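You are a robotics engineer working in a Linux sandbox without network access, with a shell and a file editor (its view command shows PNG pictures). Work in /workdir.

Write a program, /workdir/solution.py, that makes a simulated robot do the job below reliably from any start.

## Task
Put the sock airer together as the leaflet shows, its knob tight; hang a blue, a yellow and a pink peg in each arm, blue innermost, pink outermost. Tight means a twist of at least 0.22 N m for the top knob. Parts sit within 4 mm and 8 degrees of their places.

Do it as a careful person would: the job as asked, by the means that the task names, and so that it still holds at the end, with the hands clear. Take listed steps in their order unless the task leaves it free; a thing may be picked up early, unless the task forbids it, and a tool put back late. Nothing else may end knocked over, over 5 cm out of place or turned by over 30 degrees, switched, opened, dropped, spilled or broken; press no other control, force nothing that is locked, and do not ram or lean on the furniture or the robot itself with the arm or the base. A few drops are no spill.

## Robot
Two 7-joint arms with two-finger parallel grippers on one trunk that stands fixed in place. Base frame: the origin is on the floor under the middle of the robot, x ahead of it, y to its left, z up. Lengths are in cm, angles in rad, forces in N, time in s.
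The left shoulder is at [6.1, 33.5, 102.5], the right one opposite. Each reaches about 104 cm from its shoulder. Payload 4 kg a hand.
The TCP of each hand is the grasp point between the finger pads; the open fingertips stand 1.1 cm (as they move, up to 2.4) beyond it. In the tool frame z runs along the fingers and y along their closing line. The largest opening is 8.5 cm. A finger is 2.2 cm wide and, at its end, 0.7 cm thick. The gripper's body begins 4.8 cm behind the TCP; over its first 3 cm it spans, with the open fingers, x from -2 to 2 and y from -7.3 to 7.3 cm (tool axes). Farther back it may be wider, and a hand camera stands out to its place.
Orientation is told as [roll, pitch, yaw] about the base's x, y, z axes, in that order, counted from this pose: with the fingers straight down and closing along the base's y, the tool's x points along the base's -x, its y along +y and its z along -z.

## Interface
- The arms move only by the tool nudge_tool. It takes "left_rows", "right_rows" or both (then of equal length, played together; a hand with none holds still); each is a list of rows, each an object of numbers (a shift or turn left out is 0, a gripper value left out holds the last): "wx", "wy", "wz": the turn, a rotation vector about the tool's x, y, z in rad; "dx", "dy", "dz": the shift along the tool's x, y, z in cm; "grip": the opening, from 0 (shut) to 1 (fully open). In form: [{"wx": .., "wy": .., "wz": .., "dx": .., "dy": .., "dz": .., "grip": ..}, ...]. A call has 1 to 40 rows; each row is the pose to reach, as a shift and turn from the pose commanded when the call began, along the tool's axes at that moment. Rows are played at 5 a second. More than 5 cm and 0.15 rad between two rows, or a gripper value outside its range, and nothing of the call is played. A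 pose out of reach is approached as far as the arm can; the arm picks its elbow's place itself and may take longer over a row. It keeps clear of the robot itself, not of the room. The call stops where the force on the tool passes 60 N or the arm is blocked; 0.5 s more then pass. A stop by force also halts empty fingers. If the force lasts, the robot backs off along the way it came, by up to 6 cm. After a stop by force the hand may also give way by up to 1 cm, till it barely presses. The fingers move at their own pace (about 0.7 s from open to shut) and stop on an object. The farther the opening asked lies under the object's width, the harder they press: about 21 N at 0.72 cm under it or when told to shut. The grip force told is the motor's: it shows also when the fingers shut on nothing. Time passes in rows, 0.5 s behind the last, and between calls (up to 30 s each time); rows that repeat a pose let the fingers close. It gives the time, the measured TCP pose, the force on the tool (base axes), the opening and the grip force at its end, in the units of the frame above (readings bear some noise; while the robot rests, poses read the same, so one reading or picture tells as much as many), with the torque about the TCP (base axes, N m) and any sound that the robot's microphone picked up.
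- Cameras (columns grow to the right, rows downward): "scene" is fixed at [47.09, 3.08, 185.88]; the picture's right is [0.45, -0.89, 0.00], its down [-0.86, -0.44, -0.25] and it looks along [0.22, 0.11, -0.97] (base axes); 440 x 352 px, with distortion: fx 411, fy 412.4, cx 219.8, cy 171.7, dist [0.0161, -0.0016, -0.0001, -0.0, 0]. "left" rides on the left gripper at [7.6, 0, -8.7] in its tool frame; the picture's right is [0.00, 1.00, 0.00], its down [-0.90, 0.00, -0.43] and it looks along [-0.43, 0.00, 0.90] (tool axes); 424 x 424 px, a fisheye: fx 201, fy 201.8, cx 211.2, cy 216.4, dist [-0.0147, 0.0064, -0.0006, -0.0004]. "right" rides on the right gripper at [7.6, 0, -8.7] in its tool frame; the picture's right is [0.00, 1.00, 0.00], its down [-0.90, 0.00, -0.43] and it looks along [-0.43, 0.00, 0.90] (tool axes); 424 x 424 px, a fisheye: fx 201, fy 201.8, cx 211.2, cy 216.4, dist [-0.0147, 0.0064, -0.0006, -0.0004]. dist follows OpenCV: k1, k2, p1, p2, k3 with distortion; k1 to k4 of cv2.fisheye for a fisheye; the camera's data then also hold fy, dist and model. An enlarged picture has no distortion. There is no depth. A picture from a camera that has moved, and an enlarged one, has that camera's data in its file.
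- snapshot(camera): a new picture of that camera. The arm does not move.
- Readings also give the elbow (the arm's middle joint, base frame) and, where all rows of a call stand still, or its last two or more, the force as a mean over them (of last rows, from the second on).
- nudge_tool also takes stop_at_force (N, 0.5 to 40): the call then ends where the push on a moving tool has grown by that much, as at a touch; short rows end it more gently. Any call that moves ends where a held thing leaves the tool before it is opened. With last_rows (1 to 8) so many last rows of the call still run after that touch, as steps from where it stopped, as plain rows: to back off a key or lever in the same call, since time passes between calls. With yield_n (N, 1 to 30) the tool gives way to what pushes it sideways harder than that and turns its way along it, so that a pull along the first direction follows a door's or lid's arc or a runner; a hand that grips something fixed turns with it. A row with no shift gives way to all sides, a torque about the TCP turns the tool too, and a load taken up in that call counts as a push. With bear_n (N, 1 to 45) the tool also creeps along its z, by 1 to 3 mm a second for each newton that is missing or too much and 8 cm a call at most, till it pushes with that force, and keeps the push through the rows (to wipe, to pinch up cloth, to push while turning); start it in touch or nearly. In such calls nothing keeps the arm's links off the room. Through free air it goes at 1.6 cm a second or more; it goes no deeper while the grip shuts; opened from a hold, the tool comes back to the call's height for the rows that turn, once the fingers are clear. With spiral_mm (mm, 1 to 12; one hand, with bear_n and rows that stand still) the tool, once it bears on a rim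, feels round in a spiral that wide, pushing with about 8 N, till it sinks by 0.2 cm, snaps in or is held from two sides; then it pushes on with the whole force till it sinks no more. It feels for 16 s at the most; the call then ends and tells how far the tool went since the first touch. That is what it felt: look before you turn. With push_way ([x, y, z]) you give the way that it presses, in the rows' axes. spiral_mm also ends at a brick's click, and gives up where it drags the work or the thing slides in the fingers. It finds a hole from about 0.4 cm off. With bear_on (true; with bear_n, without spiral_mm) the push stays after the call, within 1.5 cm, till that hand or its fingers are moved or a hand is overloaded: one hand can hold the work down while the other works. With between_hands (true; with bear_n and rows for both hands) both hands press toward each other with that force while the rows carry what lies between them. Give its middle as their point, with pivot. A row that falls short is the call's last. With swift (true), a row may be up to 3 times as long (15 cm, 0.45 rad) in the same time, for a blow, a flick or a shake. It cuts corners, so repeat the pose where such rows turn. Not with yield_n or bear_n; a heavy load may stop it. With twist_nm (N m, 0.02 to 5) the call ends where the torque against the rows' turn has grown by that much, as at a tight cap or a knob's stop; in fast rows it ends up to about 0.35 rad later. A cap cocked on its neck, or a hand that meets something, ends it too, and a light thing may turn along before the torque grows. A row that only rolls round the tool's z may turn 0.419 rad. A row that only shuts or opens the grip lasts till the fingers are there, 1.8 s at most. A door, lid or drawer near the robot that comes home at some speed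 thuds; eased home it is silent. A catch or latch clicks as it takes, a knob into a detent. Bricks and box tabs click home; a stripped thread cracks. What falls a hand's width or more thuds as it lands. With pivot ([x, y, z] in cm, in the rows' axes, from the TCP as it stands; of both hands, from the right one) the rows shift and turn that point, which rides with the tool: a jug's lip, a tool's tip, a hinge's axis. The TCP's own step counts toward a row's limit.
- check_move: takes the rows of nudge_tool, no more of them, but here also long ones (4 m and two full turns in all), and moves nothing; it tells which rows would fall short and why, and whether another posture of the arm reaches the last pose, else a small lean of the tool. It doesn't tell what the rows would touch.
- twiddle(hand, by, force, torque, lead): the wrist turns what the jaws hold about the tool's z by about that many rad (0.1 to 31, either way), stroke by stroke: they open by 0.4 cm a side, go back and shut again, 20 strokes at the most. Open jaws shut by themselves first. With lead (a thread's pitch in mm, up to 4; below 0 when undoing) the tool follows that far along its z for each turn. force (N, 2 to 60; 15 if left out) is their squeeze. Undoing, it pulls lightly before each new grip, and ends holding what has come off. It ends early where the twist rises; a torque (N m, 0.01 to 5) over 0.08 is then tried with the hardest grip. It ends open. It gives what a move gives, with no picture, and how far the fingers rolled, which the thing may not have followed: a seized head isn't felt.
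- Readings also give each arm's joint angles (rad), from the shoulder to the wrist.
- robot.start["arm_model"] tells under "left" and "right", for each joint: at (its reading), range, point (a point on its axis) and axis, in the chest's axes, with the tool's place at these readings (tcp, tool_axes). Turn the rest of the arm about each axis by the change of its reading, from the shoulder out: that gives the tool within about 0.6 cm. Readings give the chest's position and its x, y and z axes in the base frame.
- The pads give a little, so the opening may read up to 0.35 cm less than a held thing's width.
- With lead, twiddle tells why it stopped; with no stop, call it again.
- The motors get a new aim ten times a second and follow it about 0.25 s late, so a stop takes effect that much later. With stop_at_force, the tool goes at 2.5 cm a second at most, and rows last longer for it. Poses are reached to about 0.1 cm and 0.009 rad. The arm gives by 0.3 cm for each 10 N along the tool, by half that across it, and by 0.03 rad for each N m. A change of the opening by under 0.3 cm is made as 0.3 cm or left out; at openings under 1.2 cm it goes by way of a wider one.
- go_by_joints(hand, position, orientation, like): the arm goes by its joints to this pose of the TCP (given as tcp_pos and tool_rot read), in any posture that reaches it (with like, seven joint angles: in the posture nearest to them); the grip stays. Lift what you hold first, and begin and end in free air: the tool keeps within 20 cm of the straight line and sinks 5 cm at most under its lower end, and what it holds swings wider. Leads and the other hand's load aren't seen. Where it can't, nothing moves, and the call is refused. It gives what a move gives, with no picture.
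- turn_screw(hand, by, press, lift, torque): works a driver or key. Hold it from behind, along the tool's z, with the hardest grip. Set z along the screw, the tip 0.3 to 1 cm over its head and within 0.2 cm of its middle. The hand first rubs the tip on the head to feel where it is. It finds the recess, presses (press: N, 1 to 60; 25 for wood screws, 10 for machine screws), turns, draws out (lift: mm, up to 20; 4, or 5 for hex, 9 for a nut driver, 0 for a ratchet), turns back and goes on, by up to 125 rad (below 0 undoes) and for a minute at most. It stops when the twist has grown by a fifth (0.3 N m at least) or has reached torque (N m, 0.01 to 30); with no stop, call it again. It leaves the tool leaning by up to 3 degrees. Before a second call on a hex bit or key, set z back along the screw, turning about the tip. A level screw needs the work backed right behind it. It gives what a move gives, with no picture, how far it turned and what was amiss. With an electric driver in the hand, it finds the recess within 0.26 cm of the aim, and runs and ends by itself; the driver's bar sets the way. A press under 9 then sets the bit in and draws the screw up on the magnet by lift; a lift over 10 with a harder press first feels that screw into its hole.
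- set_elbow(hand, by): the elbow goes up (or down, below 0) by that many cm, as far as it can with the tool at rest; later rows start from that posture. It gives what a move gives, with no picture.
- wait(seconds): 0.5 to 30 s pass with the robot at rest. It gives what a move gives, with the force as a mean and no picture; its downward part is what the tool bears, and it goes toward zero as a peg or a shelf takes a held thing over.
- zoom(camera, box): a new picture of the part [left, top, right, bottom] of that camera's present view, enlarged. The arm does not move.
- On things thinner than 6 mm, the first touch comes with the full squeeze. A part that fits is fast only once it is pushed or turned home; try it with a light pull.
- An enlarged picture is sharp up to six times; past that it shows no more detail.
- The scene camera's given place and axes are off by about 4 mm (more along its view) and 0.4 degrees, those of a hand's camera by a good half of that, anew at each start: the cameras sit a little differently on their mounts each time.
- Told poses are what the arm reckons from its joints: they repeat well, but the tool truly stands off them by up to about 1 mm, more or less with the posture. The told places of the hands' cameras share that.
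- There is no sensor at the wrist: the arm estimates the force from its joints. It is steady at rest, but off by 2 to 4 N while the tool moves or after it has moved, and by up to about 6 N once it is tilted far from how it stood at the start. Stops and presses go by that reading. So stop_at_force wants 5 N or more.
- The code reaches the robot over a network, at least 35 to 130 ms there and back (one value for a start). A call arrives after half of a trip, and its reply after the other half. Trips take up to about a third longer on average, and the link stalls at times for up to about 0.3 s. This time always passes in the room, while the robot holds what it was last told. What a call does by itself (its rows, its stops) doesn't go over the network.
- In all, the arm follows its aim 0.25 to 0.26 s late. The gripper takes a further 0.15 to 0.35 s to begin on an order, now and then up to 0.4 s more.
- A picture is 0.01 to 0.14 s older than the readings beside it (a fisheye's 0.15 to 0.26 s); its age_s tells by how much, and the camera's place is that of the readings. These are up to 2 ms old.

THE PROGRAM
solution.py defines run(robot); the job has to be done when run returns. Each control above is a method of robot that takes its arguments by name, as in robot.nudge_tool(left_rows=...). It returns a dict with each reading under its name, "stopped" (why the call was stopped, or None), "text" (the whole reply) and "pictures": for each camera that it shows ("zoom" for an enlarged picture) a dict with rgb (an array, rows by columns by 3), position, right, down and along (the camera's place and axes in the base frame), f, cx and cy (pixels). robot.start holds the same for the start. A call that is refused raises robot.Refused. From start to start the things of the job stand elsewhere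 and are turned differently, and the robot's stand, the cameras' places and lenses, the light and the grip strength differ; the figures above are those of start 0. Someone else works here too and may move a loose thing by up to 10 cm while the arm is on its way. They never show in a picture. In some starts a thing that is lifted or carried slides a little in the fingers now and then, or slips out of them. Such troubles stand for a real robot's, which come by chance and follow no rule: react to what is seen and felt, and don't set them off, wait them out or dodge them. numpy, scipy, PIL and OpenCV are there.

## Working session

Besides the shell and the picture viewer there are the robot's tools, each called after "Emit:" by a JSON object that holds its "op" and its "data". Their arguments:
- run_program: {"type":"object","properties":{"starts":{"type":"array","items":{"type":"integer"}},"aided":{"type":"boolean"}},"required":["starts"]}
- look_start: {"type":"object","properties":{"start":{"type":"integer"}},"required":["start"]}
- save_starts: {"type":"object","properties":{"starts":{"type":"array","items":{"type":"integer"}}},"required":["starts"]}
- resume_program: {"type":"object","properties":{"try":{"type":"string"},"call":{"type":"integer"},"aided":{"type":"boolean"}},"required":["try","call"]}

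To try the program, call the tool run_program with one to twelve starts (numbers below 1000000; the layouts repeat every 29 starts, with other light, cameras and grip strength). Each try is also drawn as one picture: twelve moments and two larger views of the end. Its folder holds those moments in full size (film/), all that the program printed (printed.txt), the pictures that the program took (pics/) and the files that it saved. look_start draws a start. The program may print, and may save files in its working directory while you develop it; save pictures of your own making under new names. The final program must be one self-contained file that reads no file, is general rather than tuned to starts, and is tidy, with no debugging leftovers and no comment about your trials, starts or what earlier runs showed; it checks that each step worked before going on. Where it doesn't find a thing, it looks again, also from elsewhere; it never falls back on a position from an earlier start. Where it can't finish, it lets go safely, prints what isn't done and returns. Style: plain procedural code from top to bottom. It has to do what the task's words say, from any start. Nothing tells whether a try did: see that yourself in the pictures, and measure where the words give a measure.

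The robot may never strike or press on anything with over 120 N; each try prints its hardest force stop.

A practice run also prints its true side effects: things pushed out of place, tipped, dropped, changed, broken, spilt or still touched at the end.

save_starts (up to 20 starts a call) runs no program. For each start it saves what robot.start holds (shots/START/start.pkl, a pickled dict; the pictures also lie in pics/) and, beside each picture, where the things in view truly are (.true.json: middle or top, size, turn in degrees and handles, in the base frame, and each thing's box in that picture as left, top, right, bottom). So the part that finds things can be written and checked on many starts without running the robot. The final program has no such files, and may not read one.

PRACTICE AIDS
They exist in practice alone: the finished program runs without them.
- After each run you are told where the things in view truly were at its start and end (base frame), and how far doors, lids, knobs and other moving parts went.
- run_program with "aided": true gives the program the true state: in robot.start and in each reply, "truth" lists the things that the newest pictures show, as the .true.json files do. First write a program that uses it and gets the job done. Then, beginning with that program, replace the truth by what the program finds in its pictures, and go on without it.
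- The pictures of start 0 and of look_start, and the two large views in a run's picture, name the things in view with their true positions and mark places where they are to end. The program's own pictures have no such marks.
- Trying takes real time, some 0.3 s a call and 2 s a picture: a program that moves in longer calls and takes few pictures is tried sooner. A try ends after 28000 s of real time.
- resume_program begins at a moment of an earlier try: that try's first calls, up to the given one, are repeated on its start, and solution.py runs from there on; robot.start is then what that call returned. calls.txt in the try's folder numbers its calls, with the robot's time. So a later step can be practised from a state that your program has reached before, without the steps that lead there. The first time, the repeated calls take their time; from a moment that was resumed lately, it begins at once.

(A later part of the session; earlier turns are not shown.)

```bash
cd /workdir; cat src/70_act*
```

```text
# ---------------------------------------------------------------- taking and passing parts

def holder_of(part):
    return next(hand for hand, load in state["load"].items() if load and load["part"] is part)


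def squared(kind, hold, way, width):
    """How a part lies in the tool's frame once the pads have pressed it flat and to the middle."""
    closing = hold[1, :3]
    face = np.sign(closing) * (np.abs(closing) == np.abs(closing).max())
    if (kind == "knob" and width > 3) or (kind == "arm" and width > 2):
        face = unit(closing * ((1, 1, 0) if kind == "knob" else (0, 1, 1)))
    hold = turned_about(pose((fingertip(width) - 0.7) * Z), turn_onto(hold[:3, :3] @ face, Y), hold)
    return shifted(hold, -apply(hold @ way, (fingertip(width) - 0.7) * Z)[1] * Y)


def inspect(hand, part):
    measure_load(hand, part)
    if part["kind"] == "arm":
        measure_tenon(hand, part)


def let_go(hand, room=FINGER_ROOM, distance=4.0):
    state["load"][hand] = None
    grip(hand, reading(hand, "opening") + room)
    state["aim"][hand] = tool(hand)
    withdraw(hand, distance)


def close_on(hand, part, grasp, measure):
    """From just before a grasp, goes in, makes sure that the part is still there, and shuts the fingers."""
    table = state["grasps"][part["kind"]]
    way, width = table["poses"][grasp], table["widths"][grasp]
    state["tried"].append(part["pose"] @ way)
    try:
        settle(hand, part["pose"] @ way @ pose(-3.5 * Z))
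        press(hand, state["aim"][hand] @ pose(3.5 * Z), 8)
        measure(hand, part)
        distance, angle = apart(part["pose"] @ way, tool(hand))
        if distance > 0.6 or angle > 0.25:
            raise Setback(f"the {hand} hand did not get round the {part['name']}")
        grip(hand, 0)
        if abs(reading(hand, "opening") - width + 0.1) > 0.45:
            grip(hand, max(width, reading(hand, "opening")) + FINGER_ROOM)
            raise Setback(f"the {hand} hand did not get hold of the {part['name']}")
    except Setback:
        withdraw(hand, 6)
        raise
    state["tried"].pop()
    hold = squared(part["kind"], inverse(tool(hand)) @ part["pose"], way, width)
    state["load"][hand] = {"part": part, "width": width, "hold": hold}
    part.update(status="held", pose=tool(hand) @ hold)


def take(part, where):
    """Takes hold of a loose part by a grasp from which it can be brought to that pose, and tells by which hand."""
    kind, table = part["kind"], state["grasps"][part["kind"]]
    for _ in range(3):
        planned, way = part["pose"], best_way(part, where, table, picking_costs(part))
        if not np.isfinite(way["cost"]):
            overlook(min(HANDS, key=lambda one: length(planned[:3, 3] - SHOULDER[one])), planned[:3, 3])
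            raise Setback(f"no hand can take the {part['name']}")
        hand, grasp = way["hand"], way["grasp"]
        park(OTHER[hand])
        state["tried"].append(planned @ table["poses"][grasp])
        travel(hand, drawn_in(hand, state["tried"][-1] @ HOVER))
        grip(hand, table["openings"][grasp])
        measure_loose(hand, part)
        state["tried"].pop()
        distance, angle = apart(planned, part["pose"])
        if distance < 0.4 and angle < 0.1:
            break
    close_on(hand, part, grasp, measure_loose)
    return hand


def pick_up(part, where):
    hand = take(part, where)
    if part["kind"] in HOLDERS and part["pose"][2, 2] > 0.9:
        slide(hand, drawn_in(hand, shifted(state["aim"][hand], 2.8 * Z)), 0.4)
    else:
        withdraw(hand, 2.2, 0.4)
    inspect(hand, part)


def present_grasp(part):
    """The grasp by which a part is held, as a table of one."""
    load = state["load"][holder_of(part)]
    return grasp_table(part["kind"], [(inverse(load["hold"]), load["width"], load["width"] + FINGER_ROOM, 0.0)])


def hand_over(part, way):
    giver = holder_of(part)
    taker, table = OTHER[giver], state["grasps"][part["kind"]]
    state["tried"].append(way["meeting"] @ table["poses"][way["taken"]])
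    travel(giver, way["meeting"] @ inverse(state["load"][giver]["hold"]))
    measure_load(giver, part)
    grip(taker, table["openings"][way["taken"]])
    travel(taker, part["pose"] @ table["poses"][way["taken"]] @ HOVER)
    measure_load(taker, part)
    state["tried"].pop()
    close_on(taker, part, way["taken"], measure_load)
    let_go(giver, distance=7.0)
    park(giver)
    inspect(taker, part)


def put_down(part):
    """Lowers a held part onto a free spot of a board, as flat as may be, and lets it go."""
    hand, solids = holder_of(part), obstacles(part)
    body, middle = body_of(hand), state["load"][hand]["hold"] @ pose(SHAPES[part["kind"]]["middle"])
    turns = [facing(0 * Z, heading * DEG, lean * DEG) @ spin(roll * DEG)
             for heading in range(0, 360, 30) for lean in (0, 25, 50) for roll in range(0, 360 if lean else 1, 90)]
    turns = np.array([shifted(one, Z * (BOARD - corners(placed(one, body))[..., 2].min())) for one in turns])
    poses = np.concatenate([shifted(turns, apply(board["pose"], (x, y, 0)) * (1, 1, 0))
                            for board in state["things"][:2] for x in range(-9, 10, 3) for y in range(9, 25, 3)])
    costs = strain(hand, poses) + (poses @ middle)[:, 2, 3] + poses[:, 2, 2]
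    likely = np.argsort(costs)[:1500]
    upright = solids[corners(solids)[..., 2].max(1) > BOARD + 0.1]
    room = gaps(placed(poses[likely], body), upright, 4.0).reshape(len(likely), -1).min(1)
    best = poses[likely[np.argmin(costs[likely] + 0.6 * (4 - room) ** 2)]]
    park(OTHER[hand])
    travel(hand, shifted(best, 3 * Z))
    press(hand, shifted(best, -1.2 * Z), 6, 0.2)
    lose(part)
    let_go(hand, 3.0)


# ---------------------------------------------------------------- fitting parts

TOUCH = 7
# For each part: the push that takes it home, the hardest push that the airer stands there, the height above
# home under which it stays in by itself, and the point of it that ends where it first met its host.
PUSH = {"post": 14, "hub": 24, "arm": 12, "blue peg": 17, "yellow peg": 17, "pink peg": 14}
HARDEST = {"post": 30, "hub": 38, "arm": 24, "blue peg": 38, "yellow peg": 38, "pink peg": 20}
SECURE = {"post": 1.2, "hub": 1.3, "arm": 0.9, "knob": 1.08, "peg": 3.5}
MOUTH = {"post": 3 * Z, "hub": 0.5 * Z, "arm": TENON * X - 0.4 * Z, "knob": 1.4 * Z, "peg": -1.4 * Z}
# Where the fingertips may press on each kind of part, and how far apart.
CROWNS = {"post": (17.9 * Z, 0.0), "hub": (1.1 * Z, 3.0), "arm": (TENON * X + 0.4 * Z, 0.0), "peg": (0 * Z, 0.0)}
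HOME = 0.28
SAG = {"blue peg": 0.1, "yellow peg": 0.17, "pink peg": 0.24}  # of the airer, under a hand that barely presses
TIGHT = 0.3


def place_foot(seat, foot):
    """Slides the foot, which is too heavy for a stretched arm to lift, to where both hands reach the airer well."""
    site = building_site(foot)
    site = min((site @ spin(k * np.pi / 2) for k in range(4)), key=lambda one: apart(one, foot["pose"])[1])
    distance, angle = apart(site, foot["pose"])
    if distance > 1 or angle > 0.1:
        hand = take(foot, site)
        start, goal = state["aim"][hand], site @ inverse(state["load"][hand]["hold"])
        eased = [shifted(one, 0.6 * Z) for one in [start] * 3 + steps(start, goal, 1.0)]
        follow(hand, eased + steps(eased[-1], goal, 0.25) + [goal])
        foot.update(pose=pose([*foot["pose"][:2, 3], TABLE], levelled("foot", foot["pose"])[:3, :3]), status="loose")
        let_go(hand)
        measure_loose(hand, foot)
    foot["status"] = "fitted"
    seat.update(part=foot, done=True)


def vantage(hand, part, seat, over):
    """Of some tool poses near this one, that from which the camera sees most round the seat's mouth."""
    model, pieces = host_shape(seat)
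    mouth = apply(seat_pose(seat), MOUTH[part["kind"]])
    others, solids = solids_of(present_but(part, *pieces), "core"), obstacles()

    def merit(offset):
        where = shifted(over, offset)
        eye = where @ state["mount"][hand]
        glance = turn_onto(Z, unit(apply(inverse(eye), mouth)))
        screens = placed(where, np.r_[finger_screens(reading(hand, "opening")), body_of(hand)[14:]])
        view = blank_view(eye @ pose(rotation=turn(glance)), np.r_[others, grown(screens, 0.15)])
        points, *_, lengths = visible_edges(model, pieces[0]["pose"], view)
        shown = np.log(lengths @ np.exp(-(length(apply(pieces[0]["pose"], points) - mouth) / 5) ** 2) + 0.01)
        room = clearance(placed(where, body_of(hand)), solids, 1.0)
        trouble = 0.1 * length(offset) + 0.1 * strain(hand, where) + exposure(where) + failures(where)
        return shown + 2 * room - trouble - 5 * max(length(glance) - 0.7, 0)

    offsets = [rise * Z + radius * turn(Z * k * np.pi / 6) @ X
               for rise in (0, 2.5) for radius in (0, 2.5, 5, 7.5, 10) for k in range(12 if radius else 1)]
    return shifted(over, max(offsets, key=merit))


def height_held(part, seat):
    """How far a held part is above its place."""
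    mouth = MOUTH[part["kind"]]
    return apply(part["pose"], mouth)[2] - apply(seat_pose(seat), mouth)[2] + SAG.get(part["name"], 0)


def askew(part, seat):
    """Whether a part leans too much to be in its seat; a peg's lean is hard to tell once its shank is hidden."""
    return part["pose"][:3, 2] @ seat_pose(seat)[:3, 2] < np.cos((30 if part["kind"] == "peg" else 8) * DEG)


def push(part, seat, force, farthest=np.inf):
    """Pushes a held part down toward its place, and looks whether it has shifted in the fingers."""
    hand, depth = holder_of(part), min(max(height_held(part, seat), 0) + 0.3 + GIVE * force, farthest)
    press(hand, shifted(state["aim"][hand], -depth * Z), force, max(depth / 38, 0.2))
    measure_load(hand, part, may_swing=part["kind"] != "peg" or height_held(part, seat) < -0.5)


def work_in(part, seat):
    """Pushes a part home that has found its way in; where it sticks, rocks it and keeps each lean that helps."""
    hand, force = holder_of(part), PUSH[part["name"]]
    mouth, began = seat_pose(seat) @ pose(MOUTH[part["kind"]]), tool(hand)[:3, 3]
    push(part, seat, force)
    for count, lean in enumerate(angle * axis for angle in (0.035, 0.07) for axis in (Y, X, -X, -Y)):
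        before = height_held(part, seat)
        if not HOME < before < ENTRY[part["kind"]] - 0.3 or askew(part, seat):
            return
        drift = (tool(hand)[:3, 3] - began) * (1, 1, 0)
        aim = shifted(state["aim"][hand], -unit(drift) * max(length(drift) - 0.8, 0))
        follow(hand, [turned_about(mouth, lean, aim)] * 2)
        push(part, seat, force + count / 12 * (HARDEST[part["name"]] - force))
        if height_held(part, seat) > max(before - 0.2, HOME):
            follow(hand, [turned_about(mouth, -lean, state["aim"][hand])] * 2)


def comes_free(part, seat):
    """Lifts a held part a little and tells whether its host stays behind; if not, sets both down again."""
    hand, (model, pieces) = holder_of(part), host_shape(seat)
    slide(hand, shifted(state["aim"][hand], 1.4 * Z), 0.4)
    view = screened(close_up(hand, pieces[0]), *pieces)
    layers = layers_for(pieces[0], view)
    stayed, lifted = (locate(model, [shifted(pieces[0]["pose"], z * Z)], view, layers, 0.2, BUILT) for z in (0, 1.2))
    free = lifted.share < max(stayed.share + 0.05, SEEN)
    if not free:
        push(part, seat, PUSH[part["name"]])
    return free


def push_in(part, seat, position, misses):
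    """Brings a held part over its seat and pushes it in; after misses it aims a little aside."""
    hand, kind = holder_of(part), part["kind"]

    def tool_at(height):
        return shifted(like_poses(kind, seat_pose(seat))[position], height * Z) @ inverse(state["load"][hand]["hold"])

    state["tried"].append(vantage(hand, part, seat, tool_at(ENTRY[kind] + 1.3)))
    travel(hand, state["tried"][-1])
    measure_host(hand, seat)
    state["tried"].pop()
    (inspect if misses else measure_load)(hand, part)
    if apart(tool_at(0), tool(hand))[1] > 0.25:
        return False
    if apart(tool_at(ENTRY[kind] + 1.3), tool(hand))[0] > 3:
        travel(hand, tool_at(ENTRY[kind] + 1.3))
        measure_load(hand, part)
    aside = 0.08 * np.sqrt(misses) * turn(2.4 * misses * Z) @ X
    settle(hand, shifted(tool_at(ENTRY[kind] + 0.5), aside))
    over = state["aim"][hand]
    # An arm that lands on the rim swings between the pads before the push is felt, so it goes only a short way.
    push(part, seat, TOUCH, 1.25 if kind == "arm" else np.inf)
    if -0.7 < height_held(part, seat) < ENTRY[kind] - (0.12 if kind == "peg" else 0.33) and not askew(part, seat):
        if kind != "knob" and height_held(part, seat) > 0.15:
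            work_in(part, seat)
        if (height_held(part, seat) < SECURE[kind] and not askew(part, seat)) or not comes_free(part, seat):
            return True
    slide(hand, shifted(over, 0.9 * Z), 0.4)
    return False


def fit_held(part, seat):
    """Gets a held part into its seat, passing it from hand to hand if need be."""
    misses = 0
    for _ in range(9):
        hand = holder_of(part)
        so_far = np.array([[0 if one == hand else np.inf] for one in HANDS])
        way = best_way(part, seat_pose(seat), present_grasp(part), so_far)
        if way["meeting"] is not None:
            hand_over(part, way)
        elif way["position"] is None:
            break
        elif push_in(part, seat, way["position"], misses):
            part.update(status="fitted", host=seat["host"]["part"])
            seat["part"] = part
            let_go(hand)
            return hand
        else:
            misses += 1
    put_down(part)
    raise Setback(f"the {part['name']} has to be taken anew")


def tamp(part, seat):
    """Presses on a part with the fingertips, and tells by touch how far it stands above its place."""
    kind = part["kind"]
    crown, opening = CROWNS[kind]
    ways = [fan(crown, turn(Z * angle * DEG) @ X, -Z, opening, [0.0], 30, room=0) for angle in range(0, 180, 30)]
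    table = grasp_table(kind, sum(ways, []))
    base = table["seating"] + failures(seat_pose(seat) @ table["poses"])
    costs = stance_costs(table, seat_pose(seat), obstacles(part), base, 5)
    side, best = np.unravel_index(costs.argmin(), costs.shape)
    hand, way = HANDS[side], table["poses"][best]
    park(OTHER[hand])
    state["tried"].append(seat_pose(seat) @ way)
    travel(hand, drawn_in(hand, shifted(state["tried"][-1], (SECURE[kind] + 2.5) * Z)))
    grip(hand, 6.0)
    measure_host(hand, seat)
    if kind == "peg" and np.isinf(height_in_seat(hand, part, seat)):
        not_found(part)
    state["tried"].pop()
    grip(hand, opening)
    home = seat_pose(seat) @ way
    settle(hand, shifted(home, (SECURE[kind] + 1) * Z))
    over = state["aim"][hand]
    for force in (PUSH[part["name"]], HARDEST[part["name"]]):
        press(hand, shifted(home, -(0.3 + GIVE * force) * Z), force, 0.25)
        rise = tool(hand)[2, 3] - home[2, 3] + SAG.get(part["name"], 0)
        slide(hand, over, 1.0)
        if rise <= HOME:
            break
    return rise


def check_home(hand, part, seat):
    """Makes sure that a part sits all the way down; hand is that which has just let it go, if any."""
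    if hand and height_held(part, seat) < HOME and height_in_seat(hand, part, seat) < 0.45:
        return
    rise = tamp(part, seat)
    if not -0.7 <= rise <= HOME:
        not_found(part, surely=rise < -0.7)


def on_knob(hand, knob):
    """The upright tool pose that holds the knob's flanks, with the wrist wound back."""
    point = knob["pose"][:3, 3] + Z * (0.4 + fingertip(4.05))
    return facing(point, heading_of(hand, point)) @ spin(-1.8)


def roll(hand, angle, count, **options):
    """Rolls the tool; tells whether the twist rose to that of a tight knob."""
    rows = [{"wz": angle * (k + 1) / count} for k in range(count)]
    stopped = call("nudge_tool", **{f"{hand}_rows": rows}, twist_nm=TIGHT, **options)["stopped"]
    return "torque" in (stopped or "")


def tighten(knob, seat):
    """Screws the knob down until a slow turn meets the twist wanted."""
    hand = min(HANDS, key=lambda one: strain(one, shifted(on_knob(one, knob), 2 * Z)))
    park(OTHER[hand])
    for _ in range(8):
        grip(hand, 6.0)
        travel(hand, drawn_in(hand, shifted(on_knob(hand, knob), 3.5 * Z)))
        rise = height_in_seat(hand, knob, seat)
        if np.isinf(rise):
            not_found(knob)
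        knob["pose"] = seat_pose(seat) @ pose(rise * Z)
        settle(hand, shifted(on_knob(hand, knob), 2 * Z))
        settle(hand, on_knob(hand, knob))
        grip(hand, 0)
        if rise > 0.55:
            roll(hand, 3.6, 24, bear_n=8)
        resisted = "twist" in (call("twiddle", hand=hand, by=31, lead=1.25, torque=TIGHT)["stopped"] or "")
        if resisted:
            grip(hand, 0)
        tight = resisted and roll(hand, 0.6, 30)
        let_go(hand)
        slide(hand, state["aim"][hand] @ spin(-0.6 * SIDE[hand] * reading(hand, "joint angles")[6]))
        if tight and height_in_seat(hand, knob, seat) < HOME:
            return
    raise Setback("the knob is not tight")


def do_step(seats):
    """Fills one of several like seats, and checks it."""
    name = seats[0]["name"]
    parts = things("held") or [thing for thing in things("loose") if thing["name"] == name]
    hand, seat = None, next((seat for seat in seats if seat["part"]), None)
    if not seat and not parts:
        raise Setback(f"no {name} is to be seen")
    if name == "foot":
        return place_foot(seats[0], parts[0])
    if not seat:
        part = parts[0]
        if part["status"] == "loose":
            part, part["seat"] = next_pair(parts, seats)
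            pick_up(part, seat_pose(part["seat"]))
        seat = part["seat"]
        hand = fit_held(part, seat)
    if name == "knob":
        tighten(seat["part"], seat)
    else:
        check_home(hand, seat["part"], seat)
    seat["part"]["pose"], seat["done"] = seat_pose(seat), True


# ---------------------------------------------------------------- the job

LEEWAYS = (0.0, 0.06, -0.05)


def look_around(name, attempt):
    """Takes the hands out of the way and surveys the table; a missing part is also sought from nearby."""
    leeway = LEEWAYS[(attempt - 1) % len(LEEWAYS)]
    for hand in HANDS:
        if state["load"][hand]:
            travel(hand, viewpoint(hand, apply(bench_frame(), (-28 * SIDE[hand], 10, 0))))
        else:
            park(hand, (85 - 25 * (attempt % 2 == 0)) * DEG)
    survey(look("scene", table_middle(), 70, 14), leeway)
    for hand, x, y in itertools.product(HANDS, (28, 8), (8, 26)):
        if missing(name) and not things("held"):
            overlook(hand, apply(bench_frame(), (-x * SIDE[hand], y, 0)), leeway)


def get_ready():
    """Finds all things and makes the three cameras agree."""
    list_things()
    for hand in HANDS:
        if not swing_over(hand, rest_pose(hand)):
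            glide(hand, thinned(sweep(hand, state["aim"][hand], rest_pose(hand))))
    scene = look("scene", table_middle(), 70, 14)
    balance_by_table(scene)
    for leeway in (0, -0.04, 0.04, -0.08, 0.08, -0.12):
        seek(missing("board"), scene, leeway)
        if not missing("board"):
            break
    else:
        raise Setback("the boards with the parts are not to be seen")
    balance_by_boards(scene)
    survey(scene)
    if things("missing"):
        survey(scene, min(LEEWAYS))
    state["leaflet"] = find_leaflet(scene)
    boards = sorted(things("loose", kind="board"), key=lambda board: (inverse(bench_frame()) @ board["pose"])[0, 3])
    for hand, board in zip(HANDS, boards):
        for spot, enough in (((0, 14, 0), CLEARLY_SEEN), ((0, 24, 0), CLEARLY_SEEN), ((12, 20, 0), SEEN)):
            if align_by_fingers(hand, apply(board["pose"], spot)) > enough:
                break
        else:
            raise Setback(f"the {hand} camera does not show its fingers")
        overlook(hand, apply(board["pose"], (0, 12, 0)))
    model = joined([(SHAPES["board"], board["pose"]) for board in boards])
    align(scene, model, np.eye(4), 2.0, (0.6, 0.6, 1.0, 0.01, 0.01, 0.01))
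    for post in things("loose", kind="post"):
        if post["standing"]:
            add_thing("stand", "brown", post["pose"], "fixed")
    if not things("missing"):
        state["first view"] = {**scene, "things": [dict(thing) for thing in things("loose")]}


def undone():
    return [seat for seat in state["seats"] if not seat["done"]]


def build():
    """Fills the seats in their order, looking again after each setback."""
    in_a_row, in_all = 0, 0
    while undone() and in_a_row < 12 and in_all < 50:
        name = undone()[0]["name"]
        try:
            for part in things("held"):
                if part["name"] != name or in_a_row % 3 == 0:
                    put_down(part)
            if in_a_row:
                look_around(name, in_a_row)
            do_step([seat for seat in undone() if seat["name"] == name])
            in_a_row = 0
        except Setback as trouble:
            print(f"Trying again: {trouble}.")
            in_a_row, in_all = in_a_row + 1, in_all + 1


def clear_away():
    """Lays down what is still held, and takes the hands away from the airer."""
    for part in things("held"):
        put_down(part)
    for hand in HANDS:
        park(hand)


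def succeeds(stage):
    for _ in range(3):
        try:
            stage()
            return True
        except Setback as trouble:
            print(f"Trying again: {trouble}.")
    return False


def run(robot):
    wake(robot)
    state["grasps"] = {kind: grasp_table(kind, grasp_list(kind)) for kind in SYMMETRY}
    state["seats"] = list_seats()
    if succeeds(get_ready):
        build()
        succeeds(clear_away)
    left_over = [seat["name"] for seat in undone()]
    print("Not done: " + ", ".join(left_over) if left_over else "The sock airer is complete.")
```

```bash
cd /workdir; cat src/00_head.py src/10_models.py src/12_parts.py
```

```text
"""Builds the sock airer: post, hub, four arms, knob, then the blue, yellow and pink pegs.

Parts are found by colour in the scene camera and measured by fitting their edges in the
hand cameras. Lengths are in cm; a pose is a 4 x 4 matrix in the base frame.
"""
import collections
import itertools

import cv2
import numpy as np
from scipy.spatial.transform import Rotation

HANDS = ("left", "right")
OTHER = {"left": "right", "right": "left"}
X, Y, Z = np.eye(3)
DOWN = np.diag([-1.0, 1.0, -1.0])
DEG = np.pi / 180
NO_BOXES = np.zeros((0, 15))

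SIDE = {"left": 1, "right": -1}
SHOULDER = {hand: np.array([6.1, 33.5 * SIDE[hand], 102.5]) for hand in HANDS}
UPPER_ARM, FOREARM, WRIST_TO_TOOL = 42.1, 31.4, 30.95
STRETCH = 71.3
GIVE = 0.08  # how far the arm yields to each newton
FULL_OPENING = 8.5
TABLE = 72.0
BOARD = TABLE + 0.9
ARMS_TOP = TABLE + 18.7

# What is known of the robot and of the things on the table.
state = {}
Match = collections.namedtuple("Match", "evidence share pose")


class Setback(Exception):
    """A step did not work; the caller looks again and tries anew."""


# ---------------------------------------------------------------- geometry

def unit(v):
    v = np.asarray(v, float)
    return v / (np.linalg.norm(v, axis=-1, keepdims=True) + 1e-12)


def length(v):
    return np.linalg.norm(v, axis=-1)


def turn(vector):
    return cv2.Rodrigues(np.asarray(vector, float))[0]


def turn_vector(rotation):
    return Rotation.from_matrix(rotation).as_rotvec()


def turn_onto(a, b):
    """The shortest turn, as a vector, that takes direction a to direction b."""
    axis = np.cross(a, b)
    return unit(axis) * np.arctan2(length(axis), a @ b)


def pose(position=(0, 0, 0), rotation=np.eye(3)):
    result = np.eye(4)
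    result[:3, :3] = rotation
    result[:3, 3] = position
    return result


def spin(angle):
    return pose(rotation=turn(Z * angle))


def inverse(poses):
    return np.linalg.inv(poses)


def shifted(poses, offset):
    result = np.array(poses)
    result[..., :3, 3] += offset
    return result


def apply(frame, points):
    return np.asarray(points, float) @ frame[:3, :3].T + frame[:3, 3]


def turned_about(frame, vector, where):
    """A pose, turned about a frame's origin by a vector in that frame's axes."""
    return frame @ pose(rotation=turn(vector)) @ inverse(frame) @ where


def blend(a, b, share):
    rotation = a[:3, :3] @ turn(share * turn_vector(a[:3, :3].T @ b[:3, :3]))
    return pose(a[:3, 3] + share * (b[:3, 3] - a[:3, 3]), rotation)


def apart(a, b):
    """Distance and angle between two poses."""
    cosine = (np.trace(a[:3, :3].T @ b[:3, :3]) - 1) / 2
    return length(a[:3, 3] - b[:3, 3]), np.arccos(np.clip(cosine, -1, 1))


def boxes(*spans):
    """Boxes from (x0, x1, y0, y1, z0, z1); each is a row of middle, half sizes and axes."""
    spans = np.array(spans, float).reshape(-1, 3, 2)
    half = np.abs(spans[..., 1] - spans[..., 0]) / 2
    return np.c_[spans.mean(2), half, np.tile(np.eye(3).ravel(), (len(spans), 1))]


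def placed(frames, solids):
    """The boxes moved into a frame, or into each of several."""
    frames = np.reshape(frames, (-1, 4, 4))
    turns = frames[:, :3, :3].transpose(0, 2, 1)
    middles = solids[:, :3] @ turns + frames[:, None, :3, 3]
    axes = solids[:, 6:].reshape(-1, 3) @ turns
    return np.c_[middles.reshape(-1, 3), np.tile(solids[:, 3:6], (len(frames), 1)), axes.reshape(-1, 9)]


def grown(solids, margin):
    return np.c_[solids[:, :3], solids[:, 3:6] + margin, solids[:, 6:]]


def corners(solids):
    signs = np.array(list(itertools.product((-1, 1), repeat=3)))
    return solids[:, None, :3] + (signs * solids[:, None, 3:6]) @ solids[:, 6:].reshape(-1, 3, 3)


def gaps(first, second, enough):
    """For each of the first boxes, its least gap to the second ones; below 0 where they overlap."""
    if len(first) > 2000:
        return np.concatenate([gaps(some, second, enough) for some in np.array_split(first, len(first) // 1000)])
    offsets = first[None, :, :3] - second[:, None, :3]
    local = offsets @ second[:, 6:].reshape(-1, 3, 3).transpose(0, 2, 1)
    rough = length(np.maximum(np.abs(local) - second[:, None, 3:6], 0)) - length(first[:, 3:6])
    j, i = np.nonzero(rough < enough)
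    a, b = first[i, 6:].reshape(-1, 3, 3), second[j, 6:].reshape(-1, 3, 3)
    axes = np.concatenate([a, b, unit(np.cross(a[:, :, None], b[:, None]).reshape(-1, 9, 3))], 1)
    spaces = np.abs(axes @ offsets[j, i, :, None])
    spaces -= np.abs(axes @ a.transpose(0, 2, 1)) @ first[i, 3:6, None]
    spaces -= np.abs(axes @ b.transpose(0, 2, 1)) @ second[j, 3:6, None]
    result = np.full(len(first), float(enough))
    np.minimum.at(result, i, np.where(length(axes) > 0.5, spaces[..., 0], -np.inf).max(1))
    return result


def clearance(first, second, enough=4.0):
    return gaps(first, second, enough).min(initial=enough)


def hidden(points, eye, solids):
    """Which of the points have a box between them and the eye."""
    if not len(solids) or not len(points):
        return np.zeros(len(points), bool)
    axes = solids[:, 6:].reshape(-1, 3, 3).transpose(0, 2, 1)
    start = (points[None] - solids[:, None, :3]) @ axes
    way = (eye - points)[None] @ axes + 1e-9
    reach = solids[:, None, 3:6] / np.abs(way)
    enter = (-start / way - reach).max(2)
    leave = (-start / way + reach).min(2)
    return ((enter < leave) & (leave > 0) & (enter < 1)).any(0)


# ---------------------------------------------------------------- shapes of the parts

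def rectangle(half_x, half_y, z, x=0.0, y=0.0):
    return np.array([(1, -1, 0), (1, 1, 0), (-1, 1, 0), (-1, -1, 0)]) * (half_x, half_y, 0) + (x, y, z)


def circle(radius, z, count=24, lobes=0.0):
    angles = (np.arange(count) + 0.5) * 2 * np.pi / count
    radii = radius + lobes * np.cos(6 * angles)
    return np.c_[radii * np.cos(angles), radii * np.sin(angles), np.full(count, z)]


def edge(start, end, face_a, face_b, rounding):
    """Samples of one edge; each is a row of point, stretch of edge, both faces' normals and rounding."""
    size = length(end - start)
    count = max(int(round(4.5 * size ** 0.65)), 1) if size > 0.6 else 1
    points = start + (end - start) * ((np.arange(count) + 0.8) / (count + 0.6))[:, None]
    return np.c_[points, np.tile(np.r_[(end - start) / count, face_a, face_b, rounding], (count, 1))]


def loft(rings, rounding=0.0, ribs=True, skip=()):
    """The edges of a body that joins the rings, lowest first, less the rings in skip."""
    rings = np.array(rings)
    nexts = np.roll(rings, -1, 1)
    walls = unit(np.cross(nexts[:-1] - rings[:-1], rings[1:] - rings[:-1]))
    faces = np.concatenate([[walls[0] * 0 - Z], walls, [walls[0] * 0 + Z]])
    edges = []
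    for level, corner in np.ndindex(rings.shape[:2]):
        here = rings[level, corner]
        if level not in skip:
            edges.append(edge(here, nexts[level, corner], *faces[level:level + 2, corner], rounding))
        if ribs and level < len(walls):
            sides = walls[level, corner - 1], walls[level, corner]
            edges.append(edge(here, rings[level + 1, corner], *sides, rounding))
    return np.concatenate(edges)


def rim(ring, face):
    """The edges of a hole's mouth."""
    return np.concatenate([edge(a, b, face, face, 0.0) for a, b in zip(ring, np.roll(ring, -1, 0))])


def block(half_x, half_y, low, high, rounding=0.0, x=0.0, y=0.0, skip=()):
    rings = [rectangle(half_x - rounding, half_y - rounding, z, x, y) for z in (low + rounding, high - rounding)]
    return loft(rings, rounding, skip=skip)


def shape(edges, solids, inset=0.05):
    """A part's edges, the boxes that it fills, and slightly smaller ones that block the view."""
    edges = np.concatenate(edges)
    middle = (edges[:, :3].min(0) + edges[:, :3].max(0)) / 2
    return {"edges": edges, "solids": solids, "core": grown(solids, -inset), "middle": middle,
            "radius": length(edges[:, :3] - middle).max()}


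def foot_shape():
    disc = loft([circle(7.0, 0.5, 60), circle(7.0, 1.3, 60)], 0.5, ribs=False)
    edges = [disc, block(1.59, 1.59, 2.2, 5.2, skip=(0,)), rim(rectangle(0.83, 0.83, 5.2), Z)]
    plates = [placed(spin(angle), boxes((-7, 7, -2.9, 2.9, 0, 1.8))) for angle in np.arange(4) * np.pi / 4]
    result = shape(edges, np.concatenate([boxes((-1.6, 1.6, -1.6, 1.6, 0, 5.2))] + plates))
    result["core"][1:, 3:5] *= 0.8
    return result


def post_shape():
    body = loft([rectangle(0.62, 0.62, 0), rectangle(0.8, 0.8, 0.3), rectangle(0.8, 0.8, 13.5)])
    spigot = loft([rectangle(0.5, 0.5, 13.5), rectangle(0.5, 0.5, 15.3), rectangle(0.39, 0.39, 15.7)], skip=(0,))
    stud = loft([rectangle(0.001, 0.001, 15.8), rectangle(0.001, 0.001, 17.7)], 0.38, skip=(0, 1))
    crown = loft([circle(0.38, 17, 12), circle(0.38, 17.8, 12), circle(0.3, 17.9, 12)], ribs=False, skip=(0,))
    solids = boxes((-0.8, 0.8, -0.8, 0.8, 0.2, 13.5), (-0.5, 0.5, -0.5, 0.5, 13, 15.3),
                   (-0.32, 0.32, -0.32, 0.32, 15, 17.9))
    return shape([body, rim(rectangle(0.5, 0.5, 13.5), Z), spigot, stud, crown], solids)


def hub_shape():
    holes = [(0.51, 0, 0), (0.53, 1.9, 0), (0.53, -1.9, 0), (0.53, 0, 1.9), (0.53, 0, -1.9)]
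    rims = [rim(rectangle(half, half, 1.1 * side, x, y), side * Z) for half, x, y in holes for side in (1, -1)]
    return shape([block(2.8, 2.8, -1.1, 1.1)] + rims, boxes((-2.8, 2.8, -2.8, 2.8, -1.1, 1.1)))


def arm_shape():
    rims = [rim(rectangle(0.75, 0.5, 0.4 * side, x), side * Z) for x in SLOTS.values() for side in (1, -1)]
    rings = [rectangle(half, half, z, TENON) for half, z in ((0.4, -2.4), (0.51, -2.15), (0.51, -0.4))]
    solids = boxes((-6.8, 6.8, -1.1, 1.1, -0.4, 0.4), (TENON - 0.5, TENON + 0.5, -0.5, 0.5, -2.3, 0))
    return shape([block(6.8, 1.1, -0.4, 0.4, 0.08), loft(rings, skip=(2,))] + rims, solids)


def knob_shape():
    base = loft([circle(2.0, z, 48, 0.09) for z in (0, 1)], ribs=False, skip=(1,))
    top = loft([circle(1.9, z, 48, 0.09) for z in (0, 1.5)], 0.1, ribs=False, skip=(0,))
    flanks = loft([circle(1.85, z, 48, 0.09) for z in (0, 1.45)], 0.15, skip=(0, 1))
    plates = [placed(spin(angle), boxes((-1.05, 1.05, -1.9, 1.9, 0, 1.6))) for angle in np.arange(3) * np.pi / 3]
    return shape([base, top, flanks, rim(circle(0.5, 0, 12), -Z)], np.concatenate(plates + [boxes((-1, 1, -1, 1, 0, 2.2))]), 0.2)


def peg_shape():
    shank = loft([rectangle(0.54, 0.45, -6), rectangle(0.7, 0.45, -5.05), rectangle(0.7, 0.45, -1.4)], skip=(1, 2))
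    solids = boxes((-1, 1, -0.7, 0.7, -1.4, 0), (-0.65, 0.65, -0.45, 0.45, -6, 0))
    return shape([block(1, 0.7, -1.4, 0, 0.22), shank], solids, 0.12)


def blocks_shape(*spans):
    edges = [block((x1 - x0) / 2, (y1 - y0) / 2, z0, z1, 0, (x0 + x1) / 2, (y0 + y1) / 2)
             for x0, x1, y0, y1, z0, z1 in spans]
    return shape(edges, boxes(*spans))


def fingers_shape():
    """The outline of the open gripper as its camera sees it."""
    lines = np.array([[(-1.1, 4.285, -2.6), (-1.1, 4.285, 0.5)], [(1.1, 4.95, -2.6), (1.1, 4.95, 0.5)],
                      [(1.03, 4.4, 0.85), (1.03, 5.01, 0.85)], [(-0.6, 4.285, 1.1), (0.6, 4.285, 1.1)],
                      [(0.886, 0.8, -4.8), (0.886, 1.5, -4.8)], [(-1.7, 4.73, -2.55), (-1.7, 3.33, -4.1)]])
    return shape([edge(a, b, X, -X, 0) for a, b in np.r_[lines, lines * (1, -1, 1)]], NO_BOXES)


def joined(pieces):
    """One shape from pairs of a shape and its pose."""
    edges = [np.c_[apply(where, model["edges"][:, :3]),
                   (model["edges"][:, 3:12].reshape(-1, 3, 3) @ where[:3, :3].T).reshape(-1, 9),
                   model["edges"][:, 12]] for model, where in pieces]
    return shape(edges, np.concatenate([placed(where, model["core"]) for model, where in pieces]), 0)


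SLOTS = {"blue": -1.8, "yellow": 1.7, "pink": 5.2}
TENON = -6.1
SHAPES = {"foot": foot_shape(), "post": post_shape(), "hub": hub_shape(), "arm": arm_shape(),
          "knob": knob_shape(), "peg": peg_shape(), "fingers": fingers_shape(),
          "stand": blocks_shape((-1.8, 1.8, -1.8, 1.8, 0, 1.7)),
          "board": blocks_shape((-13, 13, -3.7, 29.2, -0.9, 0), (-12.25, 12.25, -1.5, 1.5, 0, 1.95),
                                (-6.85, -5.95, 5.25, 15.15, 0, 2.4), (0.25, 1.15, 5.25, 15.15, 0, 2.4))}
SHAPES["hub on post"] = joined([(SHAPES["hub"], np.eye(4)), (SHAPES["post"], pose(-14.6 * Z))])
HOLDERS = {"peg": [pose((4.2 * k - 10.5, 0, 6)) for k in range(6)], "post": [pose((5, 22.7, 0))]}


def fingertip(opening):
    """How far the fingertips stand beyond the tool's point."""
    return 1.1 + 0.93 * (np.sqrt(5.71 ** 2 - (opening / 2 - 0.49) ** 2) - 4.30)


def hand_solids(opening, closed=None):
    """The gripper as boxes in the tool's frame; with closed, all that it sweeps as it comes and shuts that far."""
    closed, back = (opening, 0) if closed is None else (closed, 6)
    inner, outer, tip = closed / 2, opening / 2, fingertip(closed)
    finger = boxes((-0.8, 0.8, inner, outer + 0.7, tip - 1, tip),
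                   (-1.1, 1.1, inner, outer + 0.7, tip - 3.8, tip - 0.3),
                   (-0.75, 0.75, inner, outer + 1.35, tip - 4.8, tip - 0.75),
                   (-1.9, 1.9, inner, outer + 3.05, tip - 7.5, tip - 4.3))
    body = boxes((-2, 2, -6.6, 6.6, -9.5 - back, -4.8), (-3.8, 3.8, -4.3, 4.3, -15, -6.5),
                 (-4.7, 4.7, -4.7, 4.7, -35, -15), (-5.7, -3, -2, 2, -11 - back, -6.3),
                 (6.7, 10.1, -1.4, 1.4, -12 - back, -8.3), (3, 8.5, -4.6, 4.6, -19 - back, -12))
    return np.concatenate([finger, placed(spin(np.pi), finger), body])


def finger_screens(opening):
    """What the gripper hides from its own camera."""
    inner, tip = opening / 2, fingertip(opening)
    finger = boxes((-1.15, 1.15, inner + 0.1, inner + 0.8, tip - 4, tip + 0.05),
                   (-0.8, 0.8, inner + 0.1, inner + 1.4, tip - 4.8, tip - 0.6),
                   (-1.9, 1.9, inner + 0.1, inner + 3.05, tip - 7.5, tip - 4.6))
    return np.concatenate([finger, placed(spin(np.pi), finger), boxes((-2, 2, -6.6, 6.6, -9.5, -5.35))])
```

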